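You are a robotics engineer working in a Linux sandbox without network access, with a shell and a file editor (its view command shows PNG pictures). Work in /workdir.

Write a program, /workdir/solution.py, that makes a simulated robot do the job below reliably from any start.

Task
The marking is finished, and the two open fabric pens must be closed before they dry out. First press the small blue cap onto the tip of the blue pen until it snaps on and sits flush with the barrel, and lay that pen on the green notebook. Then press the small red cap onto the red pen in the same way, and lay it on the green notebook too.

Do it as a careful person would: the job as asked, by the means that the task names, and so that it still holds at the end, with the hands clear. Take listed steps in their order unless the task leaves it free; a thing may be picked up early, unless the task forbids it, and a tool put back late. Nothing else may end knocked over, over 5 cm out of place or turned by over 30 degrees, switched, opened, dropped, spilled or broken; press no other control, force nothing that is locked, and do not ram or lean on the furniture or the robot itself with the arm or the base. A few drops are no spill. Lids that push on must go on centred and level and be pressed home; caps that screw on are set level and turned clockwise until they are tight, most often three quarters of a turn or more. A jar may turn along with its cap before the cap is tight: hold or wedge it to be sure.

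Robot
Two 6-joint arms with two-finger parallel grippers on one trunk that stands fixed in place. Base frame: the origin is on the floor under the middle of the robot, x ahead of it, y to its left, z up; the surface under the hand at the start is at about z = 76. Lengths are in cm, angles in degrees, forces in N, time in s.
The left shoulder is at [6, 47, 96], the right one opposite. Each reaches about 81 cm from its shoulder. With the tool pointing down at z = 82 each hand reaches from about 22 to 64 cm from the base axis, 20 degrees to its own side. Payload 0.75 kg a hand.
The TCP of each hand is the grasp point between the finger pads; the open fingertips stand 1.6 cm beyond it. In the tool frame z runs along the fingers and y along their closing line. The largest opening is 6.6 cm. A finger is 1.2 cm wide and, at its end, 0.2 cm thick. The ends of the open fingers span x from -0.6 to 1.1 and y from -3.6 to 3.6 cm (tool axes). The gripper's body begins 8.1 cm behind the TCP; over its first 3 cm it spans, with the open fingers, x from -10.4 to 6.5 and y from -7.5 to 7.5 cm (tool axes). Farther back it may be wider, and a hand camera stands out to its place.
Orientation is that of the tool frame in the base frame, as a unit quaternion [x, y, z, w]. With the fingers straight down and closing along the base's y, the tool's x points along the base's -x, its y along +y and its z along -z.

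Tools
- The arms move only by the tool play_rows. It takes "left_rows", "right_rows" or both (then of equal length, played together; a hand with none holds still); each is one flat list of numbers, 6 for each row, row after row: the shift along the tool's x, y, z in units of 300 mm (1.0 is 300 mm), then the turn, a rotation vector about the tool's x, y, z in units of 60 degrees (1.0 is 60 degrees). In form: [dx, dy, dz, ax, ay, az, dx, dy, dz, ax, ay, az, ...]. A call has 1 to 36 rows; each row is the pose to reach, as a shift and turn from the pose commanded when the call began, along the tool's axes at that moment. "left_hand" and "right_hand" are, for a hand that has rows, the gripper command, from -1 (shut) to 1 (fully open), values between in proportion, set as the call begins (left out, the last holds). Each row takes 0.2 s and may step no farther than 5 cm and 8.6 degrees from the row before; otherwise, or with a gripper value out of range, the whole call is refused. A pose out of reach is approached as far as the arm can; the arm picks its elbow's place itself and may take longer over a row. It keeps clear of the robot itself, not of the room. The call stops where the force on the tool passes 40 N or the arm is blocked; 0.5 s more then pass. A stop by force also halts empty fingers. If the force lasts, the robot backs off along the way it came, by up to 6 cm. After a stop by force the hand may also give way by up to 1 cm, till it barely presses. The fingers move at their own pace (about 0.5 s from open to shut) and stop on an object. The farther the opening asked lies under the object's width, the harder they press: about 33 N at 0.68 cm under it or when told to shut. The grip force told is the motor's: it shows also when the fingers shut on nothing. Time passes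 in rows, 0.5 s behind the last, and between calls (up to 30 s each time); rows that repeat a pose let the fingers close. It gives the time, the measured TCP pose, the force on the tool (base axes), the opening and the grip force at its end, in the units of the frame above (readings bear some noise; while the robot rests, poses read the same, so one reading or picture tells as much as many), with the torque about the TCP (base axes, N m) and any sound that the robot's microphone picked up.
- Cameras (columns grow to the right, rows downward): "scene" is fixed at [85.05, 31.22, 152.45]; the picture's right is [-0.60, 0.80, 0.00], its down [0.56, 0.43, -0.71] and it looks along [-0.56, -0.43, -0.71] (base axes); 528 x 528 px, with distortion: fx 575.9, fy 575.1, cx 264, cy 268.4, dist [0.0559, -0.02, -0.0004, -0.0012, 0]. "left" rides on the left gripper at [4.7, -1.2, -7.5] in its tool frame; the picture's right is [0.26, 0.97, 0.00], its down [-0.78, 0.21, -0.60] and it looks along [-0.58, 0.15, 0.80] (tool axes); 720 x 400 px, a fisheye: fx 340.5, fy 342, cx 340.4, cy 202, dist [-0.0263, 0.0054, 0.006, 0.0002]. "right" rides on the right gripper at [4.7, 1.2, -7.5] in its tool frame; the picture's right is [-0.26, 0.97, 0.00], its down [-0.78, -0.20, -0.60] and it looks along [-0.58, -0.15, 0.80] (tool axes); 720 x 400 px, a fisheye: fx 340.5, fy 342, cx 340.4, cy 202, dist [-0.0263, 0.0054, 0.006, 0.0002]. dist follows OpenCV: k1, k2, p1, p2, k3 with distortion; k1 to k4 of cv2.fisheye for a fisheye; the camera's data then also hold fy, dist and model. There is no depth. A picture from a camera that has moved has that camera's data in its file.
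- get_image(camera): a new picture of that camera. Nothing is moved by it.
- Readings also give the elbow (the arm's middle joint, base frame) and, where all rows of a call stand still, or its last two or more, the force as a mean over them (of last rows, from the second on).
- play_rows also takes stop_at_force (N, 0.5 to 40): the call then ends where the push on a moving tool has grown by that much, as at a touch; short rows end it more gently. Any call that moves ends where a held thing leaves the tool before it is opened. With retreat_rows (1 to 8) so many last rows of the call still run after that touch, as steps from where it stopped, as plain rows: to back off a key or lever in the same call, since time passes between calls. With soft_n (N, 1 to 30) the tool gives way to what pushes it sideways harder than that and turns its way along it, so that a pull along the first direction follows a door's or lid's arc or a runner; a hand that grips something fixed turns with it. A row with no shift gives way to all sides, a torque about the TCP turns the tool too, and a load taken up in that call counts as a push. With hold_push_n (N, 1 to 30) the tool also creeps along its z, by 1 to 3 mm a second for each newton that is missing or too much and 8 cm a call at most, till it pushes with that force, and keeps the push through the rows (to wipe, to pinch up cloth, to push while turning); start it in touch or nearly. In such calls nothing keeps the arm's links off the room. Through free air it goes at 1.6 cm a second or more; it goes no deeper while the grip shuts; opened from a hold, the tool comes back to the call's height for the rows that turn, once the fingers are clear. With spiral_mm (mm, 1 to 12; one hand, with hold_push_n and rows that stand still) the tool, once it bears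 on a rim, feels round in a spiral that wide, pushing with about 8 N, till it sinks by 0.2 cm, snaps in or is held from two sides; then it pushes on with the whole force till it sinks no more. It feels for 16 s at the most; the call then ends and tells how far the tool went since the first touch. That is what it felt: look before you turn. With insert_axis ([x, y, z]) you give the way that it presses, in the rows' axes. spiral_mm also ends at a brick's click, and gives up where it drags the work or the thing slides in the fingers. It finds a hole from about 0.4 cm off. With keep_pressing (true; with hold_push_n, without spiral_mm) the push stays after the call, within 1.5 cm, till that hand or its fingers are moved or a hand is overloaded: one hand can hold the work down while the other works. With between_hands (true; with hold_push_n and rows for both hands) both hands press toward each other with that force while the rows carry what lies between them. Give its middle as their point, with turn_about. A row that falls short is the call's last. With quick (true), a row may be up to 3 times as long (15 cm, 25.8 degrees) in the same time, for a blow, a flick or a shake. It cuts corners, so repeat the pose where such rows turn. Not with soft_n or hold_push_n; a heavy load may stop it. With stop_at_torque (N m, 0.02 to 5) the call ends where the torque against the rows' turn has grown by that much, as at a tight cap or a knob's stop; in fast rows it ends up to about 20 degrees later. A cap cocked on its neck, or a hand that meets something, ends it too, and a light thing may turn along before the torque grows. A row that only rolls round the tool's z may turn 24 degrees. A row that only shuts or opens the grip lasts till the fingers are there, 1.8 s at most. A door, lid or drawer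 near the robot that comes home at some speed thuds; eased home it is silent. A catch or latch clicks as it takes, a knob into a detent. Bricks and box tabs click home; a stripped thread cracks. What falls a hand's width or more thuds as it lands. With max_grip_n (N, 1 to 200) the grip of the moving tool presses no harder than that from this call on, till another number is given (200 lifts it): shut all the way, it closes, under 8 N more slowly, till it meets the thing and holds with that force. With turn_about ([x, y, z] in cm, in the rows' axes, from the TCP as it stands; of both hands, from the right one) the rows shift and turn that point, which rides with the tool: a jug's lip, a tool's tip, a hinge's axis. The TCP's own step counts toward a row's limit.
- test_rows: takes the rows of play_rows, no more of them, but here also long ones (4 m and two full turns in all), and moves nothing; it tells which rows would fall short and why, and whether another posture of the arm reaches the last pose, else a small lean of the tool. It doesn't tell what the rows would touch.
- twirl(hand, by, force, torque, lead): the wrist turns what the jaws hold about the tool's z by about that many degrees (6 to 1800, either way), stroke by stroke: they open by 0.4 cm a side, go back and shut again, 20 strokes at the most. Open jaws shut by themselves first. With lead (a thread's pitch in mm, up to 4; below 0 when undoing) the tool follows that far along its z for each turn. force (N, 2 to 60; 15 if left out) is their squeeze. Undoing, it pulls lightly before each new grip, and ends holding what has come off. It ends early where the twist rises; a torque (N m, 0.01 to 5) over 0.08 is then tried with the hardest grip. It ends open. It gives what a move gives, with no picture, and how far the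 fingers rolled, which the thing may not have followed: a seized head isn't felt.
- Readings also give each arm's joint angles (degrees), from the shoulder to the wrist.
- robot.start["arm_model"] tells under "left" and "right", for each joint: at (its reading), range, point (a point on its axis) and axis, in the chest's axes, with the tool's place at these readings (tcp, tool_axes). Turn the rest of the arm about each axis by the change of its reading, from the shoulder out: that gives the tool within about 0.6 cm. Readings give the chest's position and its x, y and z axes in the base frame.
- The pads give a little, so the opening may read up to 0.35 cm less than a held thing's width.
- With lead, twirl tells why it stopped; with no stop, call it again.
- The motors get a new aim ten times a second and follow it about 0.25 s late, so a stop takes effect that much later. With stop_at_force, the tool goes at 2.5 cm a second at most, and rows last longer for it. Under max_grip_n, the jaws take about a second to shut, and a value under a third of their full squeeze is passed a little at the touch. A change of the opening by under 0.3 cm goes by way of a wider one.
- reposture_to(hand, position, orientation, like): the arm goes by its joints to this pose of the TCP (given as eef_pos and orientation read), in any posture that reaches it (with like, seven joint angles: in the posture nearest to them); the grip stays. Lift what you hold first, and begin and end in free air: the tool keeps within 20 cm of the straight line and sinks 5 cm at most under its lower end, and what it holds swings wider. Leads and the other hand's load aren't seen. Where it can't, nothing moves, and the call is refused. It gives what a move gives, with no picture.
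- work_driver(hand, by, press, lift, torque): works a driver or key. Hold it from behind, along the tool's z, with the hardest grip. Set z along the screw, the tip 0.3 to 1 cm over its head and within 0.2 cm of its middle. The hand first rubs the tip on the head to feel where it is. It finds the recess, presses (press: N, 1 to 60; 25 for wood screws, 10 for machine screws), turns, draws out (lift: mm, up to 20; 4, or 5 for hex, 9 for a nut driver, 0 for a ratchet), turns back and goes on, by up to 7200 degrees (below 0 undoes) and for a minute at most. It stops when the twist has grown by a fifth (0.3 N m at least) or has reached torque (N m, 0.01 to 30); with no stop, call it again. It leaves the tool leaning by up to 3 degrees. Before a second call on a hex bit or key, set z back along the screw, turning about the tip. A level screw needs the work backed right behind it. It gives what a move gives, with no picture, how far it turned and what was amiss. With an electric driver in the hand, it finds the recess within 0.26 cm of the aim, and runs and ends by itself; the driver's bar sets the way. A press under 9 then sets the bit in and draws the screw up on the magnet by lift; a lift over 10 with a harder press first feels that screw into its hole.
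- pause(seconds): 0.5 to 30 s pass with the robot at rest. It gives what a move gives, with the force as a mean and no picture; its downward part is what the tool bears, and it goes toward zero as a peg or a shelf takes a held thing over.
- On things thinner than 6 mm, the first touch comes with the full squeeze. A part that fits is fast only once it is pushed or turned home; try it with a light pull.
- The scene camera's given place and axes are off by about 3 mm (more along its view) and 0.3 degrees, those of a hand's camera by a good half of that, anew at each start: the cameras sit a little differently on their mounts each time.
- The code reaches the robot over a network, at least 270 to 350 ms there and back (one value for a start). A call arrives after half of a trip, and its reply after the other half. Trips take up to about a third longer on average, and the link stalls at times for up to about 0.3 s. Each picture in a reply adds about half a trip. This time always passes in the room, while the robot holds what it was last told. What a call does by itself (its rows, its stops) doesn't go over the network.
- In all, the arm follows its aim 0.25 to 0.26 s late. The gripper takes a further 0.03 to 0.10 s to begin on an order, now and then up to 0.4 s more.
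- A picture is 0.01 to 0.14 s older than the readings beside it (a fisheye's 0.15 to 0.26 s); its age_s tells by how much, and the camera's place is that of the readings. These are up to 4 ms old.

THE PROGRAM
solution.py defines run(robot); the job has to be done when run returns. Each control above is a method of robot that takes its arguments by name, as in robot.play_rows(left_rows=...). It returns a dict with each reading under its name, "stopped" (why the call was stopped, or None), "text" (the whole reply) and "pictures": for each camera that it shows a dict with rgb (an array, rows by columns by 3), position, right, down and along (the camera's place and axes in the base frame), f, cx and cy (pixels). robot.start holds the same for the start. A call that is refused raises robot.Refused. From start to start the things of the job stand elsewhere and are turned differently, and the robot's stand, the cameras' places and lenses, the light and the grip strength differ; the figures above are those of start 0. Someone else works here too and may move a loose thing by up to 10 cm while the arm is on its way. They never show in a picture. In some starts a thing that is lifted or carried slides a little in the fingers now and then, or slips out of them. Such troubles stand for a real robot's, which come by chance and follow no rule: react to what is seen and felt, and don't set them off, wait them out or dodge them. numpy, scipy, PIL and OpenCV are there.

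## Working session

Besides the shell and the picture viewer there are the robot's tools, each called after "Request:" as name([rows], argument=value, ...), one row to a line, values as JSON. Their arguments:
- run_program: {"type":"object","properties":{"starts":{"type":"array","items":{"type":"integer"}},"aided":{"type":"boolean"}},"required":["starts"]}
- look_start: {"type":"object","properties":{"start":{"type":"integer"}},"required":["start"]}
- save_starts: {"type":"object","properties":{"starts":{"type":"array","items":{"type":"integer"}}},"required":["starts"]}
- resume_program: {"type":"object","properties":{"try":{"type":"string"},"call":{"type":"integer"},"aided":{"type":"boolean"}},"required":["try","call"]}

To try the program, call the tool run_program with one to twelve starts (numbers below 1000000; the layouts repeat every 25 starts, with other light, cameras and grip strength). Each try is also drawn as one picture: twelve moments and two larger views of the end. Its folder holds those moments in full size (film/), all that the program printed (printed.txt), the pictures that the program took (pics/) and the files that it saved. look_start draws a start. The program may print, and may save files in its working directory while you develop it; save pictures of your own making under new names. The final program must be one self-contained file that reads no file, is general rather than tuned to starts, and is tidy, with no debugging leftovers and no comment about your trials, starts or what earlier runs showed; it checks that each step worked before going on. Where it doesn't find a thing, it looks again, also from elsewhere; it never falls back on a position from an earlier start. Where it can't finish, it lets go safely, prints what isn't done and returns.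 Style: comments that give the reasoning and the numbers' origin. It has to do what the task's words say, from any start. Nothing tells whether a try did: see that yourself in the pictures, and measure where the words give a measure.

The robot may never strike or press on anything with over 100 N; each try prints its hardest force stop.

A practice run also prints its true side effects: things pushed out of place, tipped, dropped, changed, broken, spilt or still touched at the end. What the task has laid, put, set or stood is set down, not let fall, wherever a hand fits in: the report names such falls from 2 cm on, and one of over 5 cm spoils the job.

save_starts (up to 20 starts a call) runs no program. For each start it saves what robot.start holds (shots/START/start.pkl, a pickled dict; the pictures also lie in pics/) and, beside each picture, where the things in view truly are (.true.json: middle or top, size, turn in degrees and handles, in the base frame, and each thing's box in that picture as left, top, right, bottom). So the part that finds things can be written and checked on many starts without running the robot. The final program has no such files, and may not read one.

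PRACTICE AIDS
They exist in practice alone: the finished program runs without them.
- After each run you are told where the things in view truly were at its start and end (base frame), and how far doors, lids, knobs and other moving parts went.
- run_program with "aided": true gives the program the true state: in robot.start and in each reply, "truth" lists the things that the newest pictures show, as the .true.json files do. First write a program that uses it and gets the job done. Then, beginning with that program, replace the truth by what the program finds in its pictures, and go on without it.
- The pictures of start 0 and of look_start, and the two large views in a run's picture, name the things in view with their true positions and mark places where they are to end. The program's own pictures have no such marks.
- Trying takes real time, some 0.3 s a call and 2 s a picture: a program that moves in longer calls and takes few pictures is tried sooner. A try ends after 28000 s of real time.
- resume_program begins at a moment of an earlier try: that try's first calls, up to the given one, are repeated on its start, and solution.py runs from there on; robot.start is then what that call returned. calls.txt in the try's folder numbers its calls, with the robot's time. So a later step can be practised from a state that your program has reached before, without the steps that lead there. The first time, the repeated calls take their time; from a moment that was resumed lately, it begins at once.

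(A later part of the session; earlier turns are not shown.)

View /tmp/m.png

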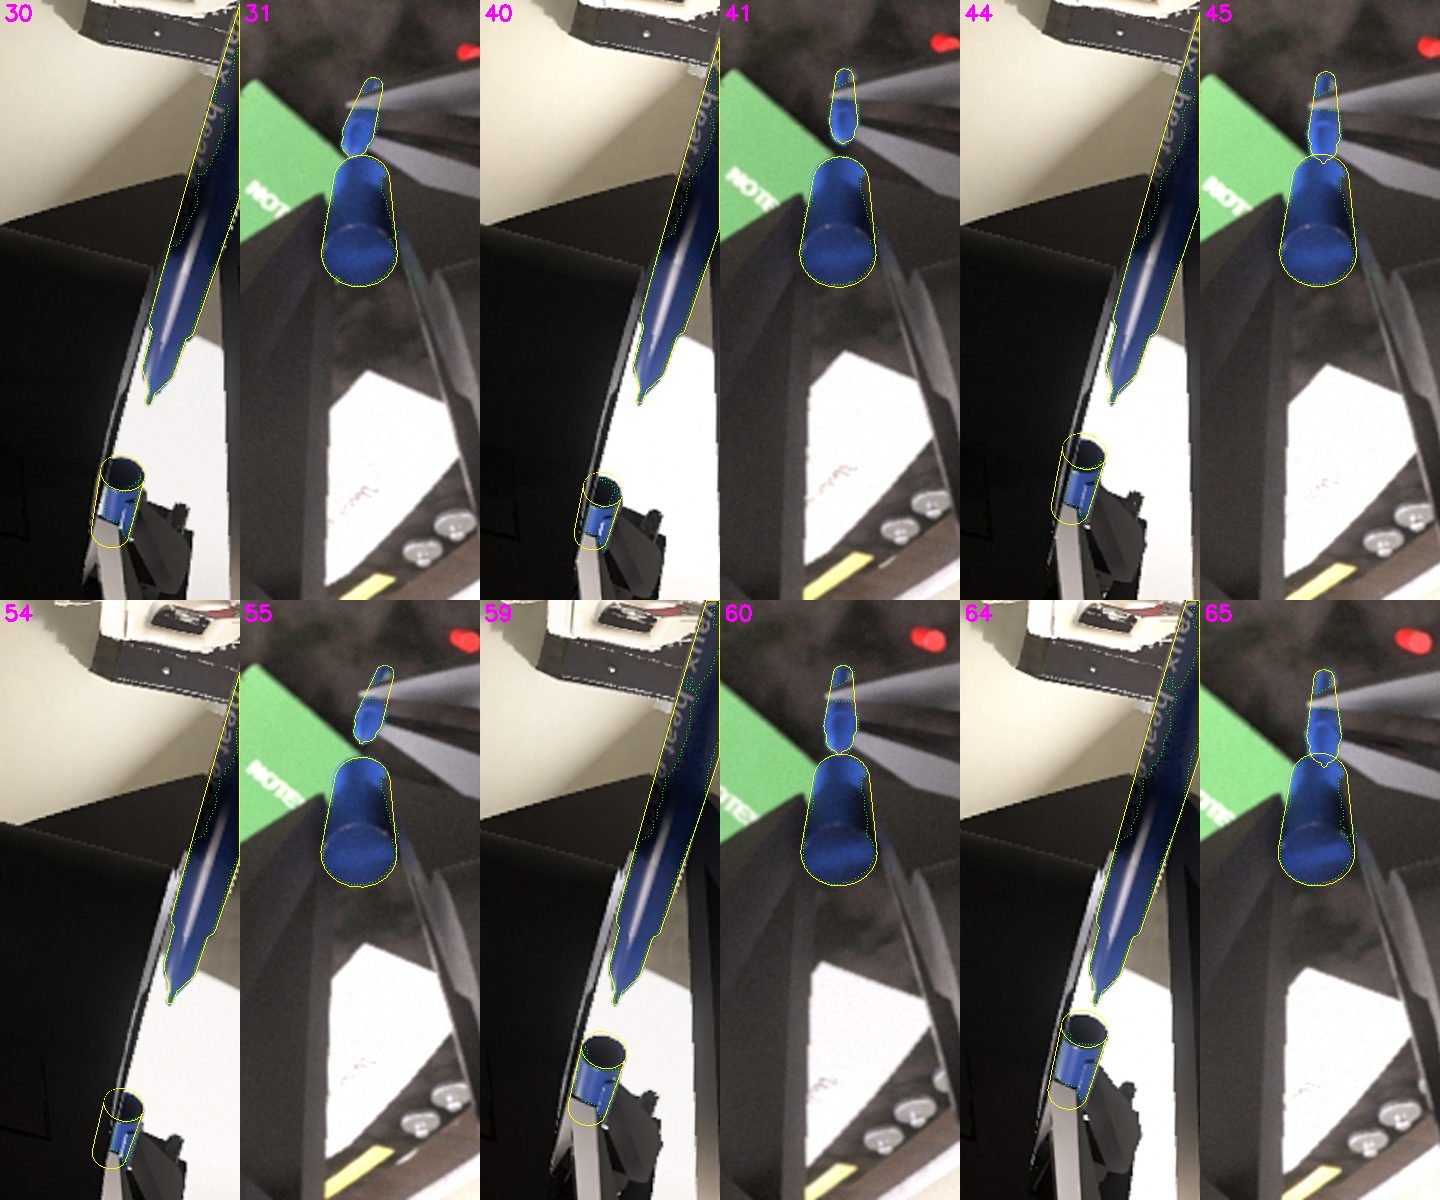

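```bash
cd /workdir && ls && ls dev src runs shots | head -120 && cat src/10_head.py src/20_vision.py
```

```text
dev
pics
runs
shots
solution.py
src
start0
dev:
base.py
build.sh
cam.py
draw.py
e1.py
e2.py
e3.py
e4.py
e5.py
fine.py
fits.py
fric.py
kin.py
lay.py
mock.py
mont.py
st0.py
sub.py
t_reach.py
t_scene.py
trace.py
vision_outline.py

runs:
003_start0
004_start0
005_start0
006_start0
007_start25
008_start0

shots:
0
1
10
11
12
13
14
15
16
17
18
19
2
20
21
22
23
24
25
26
27
28
29
3
30
31
32
33
34
35
36
37
38
39
4
5
6
7
8
9

src:
10_head.py
20_vision.py
30_arm.py
40_job.py
"""Cap the blue and then the red fabric pen and lay each on the green notebook.

One hand takes the pen and holds it tip up; the other sets the cap on from above
and presses until the snap is heard, then takes the barrel and lays the pen down.

The hands truly lie millimetres and degrees from where they are read, but that
offset hardly changes over a short way. So every fine move aims at what the
hand's own camera has just measured, and the readings only steer the last bit.
Lengths are in cm and angles in degrees.
"""
from collections import namedtuple
from itertools import product

import cv2
import numpy as np
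from scipy import ndimage
from scipy.spatial.transform import Rotation

TABLE = 76.0              # height of the work surface, from the robot's description
BOOK_TOP = TABLE + 1.35   # the notebook is 21 x 15.5 x 1.35
BOOK_SIZE = np.array([21.0, 15.5])
X, Y, UP = np.eye(3)
# Where a barrel sits in the fingers: in the middle of their ends (x = -0.6 to 1.1)
# and a little more than its radius behind their tips (z = 1.6).
PADS = np.array([0.25, 0.0, 0.9])

# Pens and caps are bodies of revolution, given as convex parts, each a list of
# (place along the axis, radius) as measured in close-ups. The axis runs from
# tail to tip, and in a cap from its mouth to its closed end.
NIB, SHOULDER, CAP_HALF = 6.75, 4.1, 1.7
BARREL = [(-NIB, 0.38), (-6.55, 0.52), (SHOULDER, 0.52)]
SHAPES = {
    "pen": [BARREL, [(3.0, 0.4), (5.5, 0.4), (6.25, 0.12)], [(5.5, 0.1), (NIB, 0.08)]],
    "cap": [[(-CAP_HALF, 0.65), (CAP_HALF, 0.65)]],
    "capped": [BARREL, [(SHOULDER, 0.65), (SHOULDER + 2 * CAP_HALF, 0.65)]],
}
MOUTH = [(-CAP_HALF, 0.65)]


class Setback(Exception):
    """A step did not work; the job goes on from what the hands now hold."""


# ---------------------------------------------------------------- geometry

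def unit(v):
    return np.asarray(v, float) / np.linalg.norm(v)


def flat(v):
    """The horizontal part of a vector."""
    return np.array([v[0], v[1], 0.0])


def across(v, axis):
    """The part of v at right angles to a unit axis."""
    return v - axis * (v @ axis)


def turn(vector):
    return Rotation.from_rotvec(vector, degrees=True).as_matrix()


def turn_vector(matrix):
    return Rotation.from_matrix(matrix).as_rotvec(degrees=True)


def axes(first, second):
    """Right-handed axes (as columns): the first as given, the second as near as can be."""
    first = unit(first)
    second = unit(across(np.asarray(second, float), first))
    return np.column_stack([first, second, np.cross(first, second)])


class Pose(namedtuple("Pose", "p R")):
    """A tool's place and axes."""

    def shifted(self, by):
        return Pose(self.p + by, self.R)

    def backed(self, by):
        return self.shifted(-by * self.R[:, 2])


class Rod(namedtuple("Rod", "kind middle axis")):
    """A pen, a cap or a capped pen, in the base frame or in a tool's frame."""

    def at(self, place):
        return self.middle + place * self.axis

    def in_tool(self, pose):
        return Rod(self.kind, pose.R.T @ (self.middle - pose.p), pose.R.T @ self.axis)

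    def in_base(self, pose):
        return Rod(self.kind, pose.p + pose.R @ self.middle, pose.R @ self.axis)

    def changed(self, change):
        return Rod(self.kind, self.middle + change[:3], unit(self.axis + change[3:]))

    def spine(self):
        """Points along the axis from end to end."""
        parts = SHAPES[self.kind]
        return np.linspace(self.at(parts[0][0][0]), self.at(parts[-1][-1][0]), 15)

    @property
    def stands(self):
        return abs(self.axis[2]) > 0.7


# ------------------------------------------------------------------ seeing

# A pixel has a colour if that channel exceeds both others by a share of itself
# plus a floor for the grain, or by the ceiling (pale, glossy spots). Red needs
# the largest share because the room is warm in tone; glare bleaches the notebook.
COLOURS = {"red": (0, 0.28, 4, 55), "green": (1, 0.04, 9, 20), "blue": (2, 0.2, 4, 40)}

# How well a rod explains a picture: the share of the colour near it that lies inside
# its silhouette, the share of the silhouette that has that colour, and the fit's cost.
Match = namedtuple("Match", "rod agrees filled cost")


def pure_red(mask, excess, tint):
    """Keep red with as much blue in it as green (no tint): wood has less, crimson cloth more."""
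    mask = mask & (tint > -0.45 * excess)
    patch = ndimage.label(mask)[0]
    sums = [np.bincount(patch.ravel(), (excess * other).ravel()) for other in (tint, excess)]
    usual = (sums[0] / sums[1])[patch]   # each patch's tint as a share of its excess
    on_cloth = ndimage.binary_opening(mask & (tint < (usual - 0.1) * excess), iterations=2)
    return mask & (usual < 0.1) | on_cloth


class View:
    """A picture with its camera."""

    def __init__(self, picture):
        self.rgb = np.asarray(picture["rgb"])
        self.eye = np.array(picture["position"], float)
        self.R = axes(picture["right"], picture["down"])
        self.f = picture["f"]
        self.K = np.array([[self.f, 0, picture["cx"]],
                           [0, picture.get("fy", self.f), picture["cy"]], [0, 0, 1.0]])
        self.dist = np.array(picture.get("dist", np.zeros(5)), float)
        self.lens = cv2.fisheye if picture.get("model") == "fisheye" else cv2
        self.masks = {}

    def project(self, points):
        local = (np.reshape(points, (-1, 3)) - self.eye) @ self.R
        none = np.zeros(3)
        return self.lens.projectPoints(local[:, None], none, none, self.K, self.dist)[0][:, 0]

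    def rays(self, pixels):
        pixels = np.array(pixels, float).reshape(-1, 1, 2)
        plane = self.lens.undistortPoints(pixels, self.K, self.dist)[:, 0]
        rays = np.column_stack([plane, np.ones(len(plane))]) @ self.R.T
        return rays / np.linalg.norm(rays, axis=1, keepdims=True)

    def at_height(self, pixels, z):
        rays = self.rays(pixels)
        return self.eye + rays * ((z - self.eye[2]) / np.minimum(rays[:, 2:], -0.05))

    def mask(self, colour):
        if colour not in self.masks:
            channel, share, floor, ceiling = COLOURS[colour]
            rgb = cv2.GaussianBlur(self.rgb.astype(np.float32), (0, 0), 0.9)
            excess = rgb[..., channel] - np.delete(rgb, channel, axis=2).max(axis=2)
            mask = excess > np.minimum(share * rgb[..., channel] + floor, ceiling)
            if colour == "red":
                mask = pure_red(mask, excess, rgb[..., 2] - rgb[..., 1])
            # A blurred edge truly lies where the colour has fallen to about half.
            mask &= excess > 0.5 * cv2.dilate(excess, np.ones((5, 5)))
            # Closing bridges the glints and the lettering on a barrel.
            brush = cv2.getStructuringElement(cv2.MORPH_ELLIPSE, (5, 5))
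            self.masks[colour] = cv2.morphologyEx(mask.astype(np.uint8), cv2.MORPH_CLOSE, brush)
        return self.masks[colour]

    def outlines(self, colour):
        """The border pixels of each patch of a colour."""
        found = cv2.findContours(self.mask(colour), cv2.RETR_EXTERNAL, cv2.CHAIN_APPROX_NONE)[0]
        return [outline[:, 0] for outline in found if cv2.contourArea(outline) >= 12]


SUPPORT_ANGLES = np.radians(np.linspace(-90, 90, 13))


def clearance(eye, rays, rod, parts=None):
    """By how many cm each ray misses the rod, or some parts of it (a hit: below 0).

    Seen along a ray, each ring of the rod is an ellipse and a convex part is their
    hull; the distance to a hull is the largest one over its supporting lines.
    """
    offset = eye - rod.middle
    cos = rays @ rod.axis
    sin = np.sqrt(np.maximum(1 - cos ** 2, 1e-6))
    beside = np.abs(rays @ np.cross(rod.axis, offset)) / sin
    along = (offset @ rod.axis - cos * (rays @ offset)) / sin
    c, s = np.cos(SUPPORT_ANGLES)[:, None], np.sin(SUPPORT_ANGLES)[:, None]
    ray_reach = c * beside + s * along
    ring_shift, ring_reach = s * sin, np.sqrt(c ** 2 + (s * cos) ** 2)

    def to_part(part):
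        reach = np.max([place * ring_shift + radius * ring_reach for place, radius in part], axis=0)
        return (ray_reach - reach).max(axis=0)

    return np.min([to_part(part) for part in parts or SHAPES[rod.kind]], axis=0)


class Evidence:
    """What the pixels within some reach of a guessed rod say about where it is."""

    # The cost of a square cm of colour left outside the silhouette, where being off the
    # guess by one sigma costs 1: clear edges then win, faint ones leave the guess alone.
    TRUST = 30

    def __init__(self, view, colour, guess, reach, hidden_by=None):
        towards = guess.spine() - view.eye
        distances = np.linalg.norm(towards, axis=1)
        self.eye, self.pixel = view.eye, distances.mean() / view.f
        # An even scatter over the pixels round the rod, some thousands in all.
        near = np.zeros(view.rgb.shape[:2], np.uint8)
        for centre, distance in zip(view.project(guess.spine()), distances):
            radius = int((reach + 0.8) * view.f / distance)
            cv2.circle(near, np.clip(centre, -2000, 2000).astype(int).tolist(), radius, 1, -1)
        row, column = np.nonzero(near)
        share = min(1.0, (2500 if guess.kind == "cap" else 5000) / (len(row) + 1))
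        chosen = (0.7549 * row + 0.5698 * column) % 1 < share   # the R2 low-discrepancy pattern
        row, column = np.append(row[chosen], 0), np.append(column[chosen], 0)   # never empty
        self.rays = view.rays(np.column_stack([column, row]))
        self.visible = np.ones(len(row), bool)
        if hidden_by:
            self.visible = clearance(self.eye, self.rays, hidden_by) > 0.05
        self.coloured = (view.mask(colour)[row, column] > 0) & self.visible
        self.green = view.mask("green")[row, column] > 0
        bright = np.clip((view.rgb[row, column].max(axis=1) - 50.0) / 60, 0, 1)
        # Two layers: the silhouette, and a cap's mouth, which shows as a black disc. Other
        # colours say less than the rod's own (fingers, glints), and dark ones least (shadow).
        self.wanted = np.array([self.coloured, ~self.coloured & (bright == 0)], float)
        weights = np.where(self.coloured, [[1.0], [0.4]], [0.15 + 0.35 * bright, 0.25 + 0 * bright])
        self.weights = np.sqrt(weights * self.visible * self.TRUST * self.pixel ** 2 / share)

    def misfits(self, rod, blur):
        """Each pixel's weighted error, for a silhouette with an edge blurred by some cm."""
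        misses = np.full(self.wanted.shape, np.inf)
        misses[0] = clearance(self.eye, self.rays, rod)
        if rod.kind == "cap" and (self.eye - rod.at(-CAP_HALF)) @ rod.axis < 0:
            misses[1] = clearance(self.eye, self.rays, rod, [MOUTH])
        # The heavier weight inside would push the edge out by about a third of the blur.
        inside = 0.5 - 0.5 * np.tanh(misses / max(blur, self.pixel) + 0.35)
        return (self.weights * (inside - self.wanted)).ravel()

    def judge(self, rod, cost=0.0):
        miss = clearance(self.eye, self.rays, rod)
        inside = np.sum(self.coloured & (miss < 0.05 + self.pixel))
        return Match(rod, inside / (1 + np.sum(self.coloured & (miss < 1))),
                     np.sum(self.coloured & (miss < 0)) / (1 + np.sum(self.visible & (miss < 0))), cost)

    def ringed_by_green(self, rod):
        """Whether the rod lies on the notebook, whose lettering and shadows are not green."""
        ring = np.abs(clearance(self.eye, self.rays, rod) - 0.6) < 0.3
        return np.sum(self.green & ring) > 0.7 * np.sum(ring)


def leeway(rod, shift, tilt, normal=UP, shift_normal=None, tilt_normal=None):
    """How far a guess may be off (one sigma), with other figures along a normal if given.

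    The six rows are the changes of the rod's middle and axis for five parameters.
    """
    along = np.outer(normal, normal)
    spread = np.zeros((6, 5))
    spread[:3, :3] = shift * (np.eye(3) - along) + (shift_normal or shift) * along
    sideways = axes(rod.axis, np.eye(3)[np.argmin(np.abs(rod.axis))])[:, 1:]
    tilts = tilt * (np.eye(3) - along) + (tilt_normal or tilt) * along
    spread[3:, 3:] = np.radians(tilts) @ sideways
    return spread


def fit(misfits, search=True):
    """The five parameters (each expected at 0, sigma 1) with the least misfit, and its cost."""
    def cost(x, blur):
        return np.sum(misfits(x, blur) ** 2) + x @ x

    def refine(x, blurs):
        for blur in blurs:
            misfit = misfits(x, blur)
            slope = np.array([(misfits(x + d, blur) - misfit) / 0.005 for d in 0.005 * np.eye(5)])
            # Against a sharp mask, Gauss-Newton steps come out half as long again.
            x = x - np.linalg.solve(1.6 * slope @ slope.T + np.eye(5), slope @ misfit + x)
        return x

    tries = [np.zeros(5)]
    if search:
        tries += sorted(np.random.default_rng(0).normal(size=(80, 5)), key=lambda x: cost(x, 0.25))[:2]
    best = min((refine(x, (0.25, 0.2, 0.15, 0.12, 0.1)) for x in tries), key=lambda x: cost(x, 0.1))
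    best = refine(best, (0.1, 0.07, 0.07, 0.05, 0.05, 0.04, 0.04))
    return best, cost(best, 0.04)


def locate(evidence, guess, spread, search=True):
    """Find a rod within the leeway of a guess."""
    best, cost = fit(lambda x, blur: evidence.misfits(guess.changed(spread @ x), blur), search)
    return evidence.judge(guess.changed(spread @ best), cost)


def resting_match(view, colour, kind, outline, ground=TABLE):
    """The resting rod of a kind that best explains a patch; or None."""
    points = view.at_height(outline, ground + 0.55)
    way = np.linalg.svd(points - points.mean(axis=0), full_matrices=False)[2][0]
    spans = (points - points.mean(axis=0)) @ np.column_stack([way, np.cross(way, UP)])
    length, width = np.ptp(spans, axis=0)
    middle = points.mean(axis=0) + way * (spans[:, 0].max() - length / 2)
    # Seen from aside, a standing cap covers up to 9 of the table behind it.
    if not (0.6 < width < 3.5 and (1 < length < 9 if kind == "cap" else 10 < length < 19)):
        return None
    guesses = [Rod(kind, middle, way), Rod(kind, middle, -way)]
    evidence = Evidence(view, colour, guesses[0], 1.5)
    if ground == TABLE and evidence.ringed_by_green(guesses[0]):
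        return resting_match(view, colour, kind, outline, BOOK_TOP)
    if kind == "cap":
        guesses.append(Rod(kind, view.at_height(outline.mean(axis=0), ground + CAP_HALF)[0], UP))
    # Height and level are known but for the camera's own error.
    matches = [locate(evidence, guess, leeway(guess, 1.0, 3 if guess.stands else 15, UP, 0.4, 3), False)
               for guess in guesses]
    return min(matches, key=lambda match: match.cost)


def resting_rods(view, colour, kind, near, reach):
    """The rods of a colour and kind that rest within reach of a point, the nearest first."""
    matches = [resting_match(view, colour, kind, outline) for outline in view.outlines(colour)]
    rods = [m.rod for m in matches if m and m.agrees > 0.85 and m.filled > 0.7]
    rods.sort(key=lambda rod: np.linalg.norm(rod.middle - near))
    return [rod for rod in rods if np.linalg.norm(rod.middle - near) < reach]


class Book(namedtuple("Book", "middle R size")):
    """The rectangle round what has been seen of the notebook, its long side first."""

    @classmethod
    def around(cls, points):
        def boxed(yaw):
            R = turn(yaw * UP)
            low, high = (points @ R).min(axis=0), (points @ R).max(axis=0)
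            return cls(R @ (low + high) / 2, R, (high - low)[:2])

        def waste(book):
            # Three corners fit two equal boxes; the one along the diagonal is too long.
            return np.prod(book.size + 3 * np.maximum(book.size - BOOK_SIZE, 0))

        return min(map(boxed, range(0, 180, 2)), key=waste)

    @property
    def whole(self):
        return bool(np.all(np.abs(self.size - BOOK_SIZE - 0.8) < 1.9))

    def margins(self, points):
        """How far inside the edge each point lies."""
        return (BOOK_SIZE / 2 - np.abs((points - self.middle) @ self.R)[:, :2]).min(axis=1)


def green_points(view):
    """The border of all green on the table; the notebook's sides show below its top."""
    patches = [view.at_height(outline, BOOK_TOP - 0.5) for outline in view.outlines("green")]
    patches = [p for p in patches if np.ptp(p, axis=0).max() > 3 and np.abs(p).max() < 110]
    return np.vstack(patches + [np.empty((0, 3))])
```

```bash
cd /workdir && cat src/30_arm.py
```

```text
# ------------------------------------------------------------------ moving

OPEN, AJAR = 6.6, 3.0   # openings: to see between the fingers, and to go round a rod
STRAIGHT = np.column_stack([-UP, Y, X])   # the tool's axes on a level forearm, wrist at zero


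class Arm:
    """One arm: where it is, where it was sent, and what it holds."""

    def __init__(self, robot, readings, side):
        self.robot, self.readings, self.side = robot, readings, side
        model = robot.start["arm_model"][side]
        joints = np.array([model["point"][i] for i in (1, 3, 5)] + [model["tcp"]], float)
        self.shoulder = joints[0] + robot.start["chest position"]
        self.upper, self.fore, self.hand = np.linalg.norm(np.diff(joints, axis=0), axis=1)
        self.mirror = np.array([1, np.sign(self.shoulder[1]), 1])   # y toward its own side
        self.aim = self.pose      # the pose last commanded
        self.lead = -0.7 * UP     # how far a command must lie beyond its goal
        self.held = None          # the rod in the fingers, in the tool's frame
        self.other = None

    @property
    def pose(self):
        turned = Rotation.from_quat(self.readings[self.side + "_orientation"])
        return Pose(np.array(self.readings[self.side + "_eef_pos"], float), turned.as_matrix())

    @property
    def opening(self):
        return self.readings[self.side + "_grip_width"]

    def outward(self, point):
        return unit(flat(point - self.shoulder))

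    def sideways(self, point):
        return np.cross(UP, self.outward(point))

    def hanging(self, point):
        """The pose at a point with the fingers down and the wrist's roll at zero."""
        return Pose(point, axes(-self.outward(point), self.sideways(point)))

    def forearm(self, pose):
        """The forearm's axes, with the elbow up, and the distance from shoulder to wrist."""
        way = pose.backed(self.hand).p - self.shoulder
        stretch = np.linalg.norm(way)
        cos = (stretch ** 2 + self.fore ** 2 - self.upper ** 2) / (2 * stretch * self.fore)
        slope = np.arccos(min(cos, 1.0)) - np.arcsin(way[2] / stretch)
        return Rotation.from_euler("ZY", [np.arctan2(way[1], way[0]), slope]).as_matrix(), stretch

    def wrist(self, pose):
        """The wrist's twist, bend and roll, in the posture with the least twist."""
        relative = self.forearm(pose)[0].T @ pose.R @ STRAIGHT.T
        angles = Rotation.from_matrix(relative).as_euler("XYX", degrees=True)
        if abs(angles[0]) > 90:
            angles = angles * [1, -1, 1] - np.sign(angles) * [180, 0, 180]
        return angles

    def strain(self, pose):
        """A price for a pose, on a par with degrees of lean; infinite if out of reach."""
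        stretch = self.forearm(pose)[1]
        twist, bend, roll = self.wrist(pose)
        # The joints' ranges less a margin. A straight wrist cannot turn sideways, and near
        # the full stretch of 60.6 the joints' friction reads as a force that stops the call.
        if not (20 < stretch < 57.8 and abs(twist) < 75 and abs(roll) < 168
                and -98 < bend < 120 and abs(bend) > 10):
            return np.inf
        return 4 * max(0, stretch - 54) ** 2 + max(0, 25 - abs(bend)) + max(0, abs(roll) - 155)

    def path(self, goal):
        """Rows along a straight line, with the wrist's joints turning evenly.

        Turning the tool itself evenly could flip the wrist where it passes straight.
        """
        start = self.aim
        first, last = self.wrist(start), self.wrist(goal)
        count = 1 + int(max(np.linalg.norm(goal.p - start.p) / 3.5, np.abs(last - first).max() / 7))
        while True:
            poses = [start]
            for share in np.arange(1, count) / count:
                angles = first + share * (last - first)
                bent = Rotation.from_euler("XYX", angles, degrees=True).as_matrix() @ STRAIGHT
                pose = Pose(start.p + share * (goal.p - start.p), poses[-1].R)
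                for _ in range(20):   # the forearm's slope depends in turn on the tool's axes
                    change = turn_vector(self.forearm(pose)[0] @ bent @ pose.R.T)
                    pose = Pose(pose.p, turn(0.7 * change) @ pose.R)
                poses.append(pose)
            poses.append(goal)
            largest = max(np.linalg.norm(turn_vector(a.R.T @ b.R)) for a, b in zip(poses, poses[1:]))
            if largest < 8:   # a row may turn by 8.6
                return poses[1:]
            if count > 100:
                raise Setback(f"the {self.side} arm has no smooth way there")
            count = 1 + int(count * largest / 7.5)

    def play(self, poses, opening=None):
        """Go through these poses; return what was heard on the way."""
        heard = ""
        for first in range(0, len(poses), 20):   # so a call turns by less than half a turn
            batch, (p, R) = poses[first:first + 20], self.aim
            rows = [(R.T @ (to.p - p) / 30, turn_vector(R.T @ to.R) / 60) for to in batch]
            order = {self.side + "_rows": np.ravel(rows).tolist()}
            if opening is not None:
                order[self.side + "_hand"] = 2 * opening / OPEN - 1
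            reply = self.robot.play_rows(**order)
            self.readings.update(reply)
            heard += str(reply.get("heard", ""))
            # After a stop or a shortfall, rows count from where the arm got to.
            short = np.linalg.norm(batch[-1].p - self.pose.p) > 2 and "out of reach" in reply["text"]
            self.aim = self.pose if reply["stopped"] or short else batch[-1]
            self.check_grip()
            if reply["stopped"] or short:
                raise Setback(f"the {self.side} arm stopped: {reply['stopped'] or 'out of reach'}")
        return heard

    def check_grip(self):
        # A barrel or cap reads about 1, empty fingers read 0.
        if self.held and self.opening < 0.4:
            self.held = None
            raise Setback(f"the {self.side} hand has lost what it held")

    def shift(self, by):
        count = 1 + int(np.linalg.norm(by) / 2)
        return self.play([self.aim.shifted(by * (i + 1) / count) for i in range(count)])

    def travel(self, goal, opening=None):
        """Go to a pose in free air, first rising over the standing caps if need be."""
        if self.pose.p[2] < TABLE + 7:
            self.shift((TABLE + 9 - self.aim.p[2]) * UP)
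        self.play(self.path(goal) + [goal], opening)

    def settle(self, goal, back=UP, tolerance=0.2, opening=None):
        """Bring the readings to a pose, coming from the given direction.

        Friction leaves the tool off its command, but by much the same whenever it comes
        the same way. So each try makes the same detour and leads by the last miss.
        """
        detour = 3 * back + 0.6 * self.sideways(goal.p) - 0.6 * self.outward(goal.p)
        for _ in range(4):
            aim = goal.shifted(self.lead)
            way_in = [aim.shifted(detour)] + [aim.shifted(by * back) for by in (3, 2, 1, 0.4, 0)]
            self.play(self.path(way_in[0]) + way_in, opening)
            miss = goal.p - self.pose.p
            self.lead = np.clip(self.lead + miss, -2, 2)
            if np.linalg.norm(miss - 0.5 * back * (miss @ back)) < tolerance:
                break

    def lower(self, lowest):
        """Sink until the hand or its load rests on something; tell whether it does.

        The force readings are mostly friction, so the touch shows as a height that no
        longer follows. At 7 N for each cm of command, two steps press with about 4 N.
        """
        self.shift(-0.8 * UP)   # takes up the joints' slack
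        heights = [self.pose.p[2]]
        while heights[-1] > lowest:
            self.shift(-0.3 * UP)
            heights.append(self.pose.p[2])
            if len(heights) > 2 and heights[-3] - heights[-1] < 0.22:
                self.shift(0.7 * UP)   # eases the push; friction keeps the hand where it is
                return True
        return False

    def grip(self, rod):
        """Shut the fingers on a rod that was seen between them."""
        self.play([self.aim] * 4, 0.0)
        if not 0.6 < self.opening < 1.6:
            self.release()
            raise Setback(f"the {self.side} hand missed the {rod.kind}")
        _, middle, axis = rod.in_tool(self.pose)
        self.held = Rod(rod.kind, across(middle, Y), unit(across(axis, Y)))   # the pads centre it

    def release(self):
        self.held = None
        self.play([self.aim] * 3, AJAR)


def pose_for(held, rod, closing):
    """The tool's pose that brings a held rod onto another, the fingers closing that way."""
    R = axes(rod.axis, closing) @ axes(held.axis, Y).T
    return Pose(rod.middle - R @ held.middle, R)


def easiest(arm, offers):
    """The best of some (price, pose) offers, or None if the arm reaches none."""
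    best, least = None, np.inf
    for price, pose in sorted(offers, key=lambda offer: offer[0]):
        if price >= least:
            break
        price += arm.strain(pose)
        if price < least:
            best, least = pose, price
    return best


def attitudes(arm, rod):
    """Ways to hold the tool over a resting rod, each with its price.

    Leaning gains reach. Along a lying rod it does no harm while the gripper's body
    (8.1 back; 6.5 and 10.4 out) clears the table; across it, one finger ends higher.
    The tip is to point away from the camera, so that a level hand holds it upward.
    """
    if rod.stands:
        R = arm.hanging(rod.middle).R
        return [(lean, R @ turn(-lean * Y)) for lean in range(0, 45, 5)]
    R = axes(-flat(rod.axis), np.cross(UP, rod.axis))
    return [(abs(lean) + 3 * abs(roll) + 2 * abs(skew), R @ turn(skew * UP) @ turn(roll * X) @ turn(-lean * Y))
            for lean, roll, skew in product(range(-30, 50, 5), range(-21, 22, 7), (-14, 0, 14))]


def grip_pose(arm, rod, place):
    """The pose to grip a resting rod at a place along it, or None."""
    return easiest(arm, [(price, Pose(rod.at(place) - R @ PADS, R)) for price, R in attitudes(arm, rod)])


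def viewing_pose(arm, rod):
    """A pose 9 above the table that shows all of a resting rod, or None."""
    # The picture ends at x = 4.4 in the tool's frame; leave room for a rough guess.
    edge = 1.5
    if rod.kind == "cap":
        edge, rod = -1.0, rod._replace(axis=UP)

    def above(R):
        pose = Pose(rod.spine()[0] - edge * R[:, 0], R)
        return pose.backed((pose.p[2] - TABLE - 9) / R[2, 2])

    return easiest(arm, [(price, above(R)) for price, R in attitudes(arm, rod)])
```

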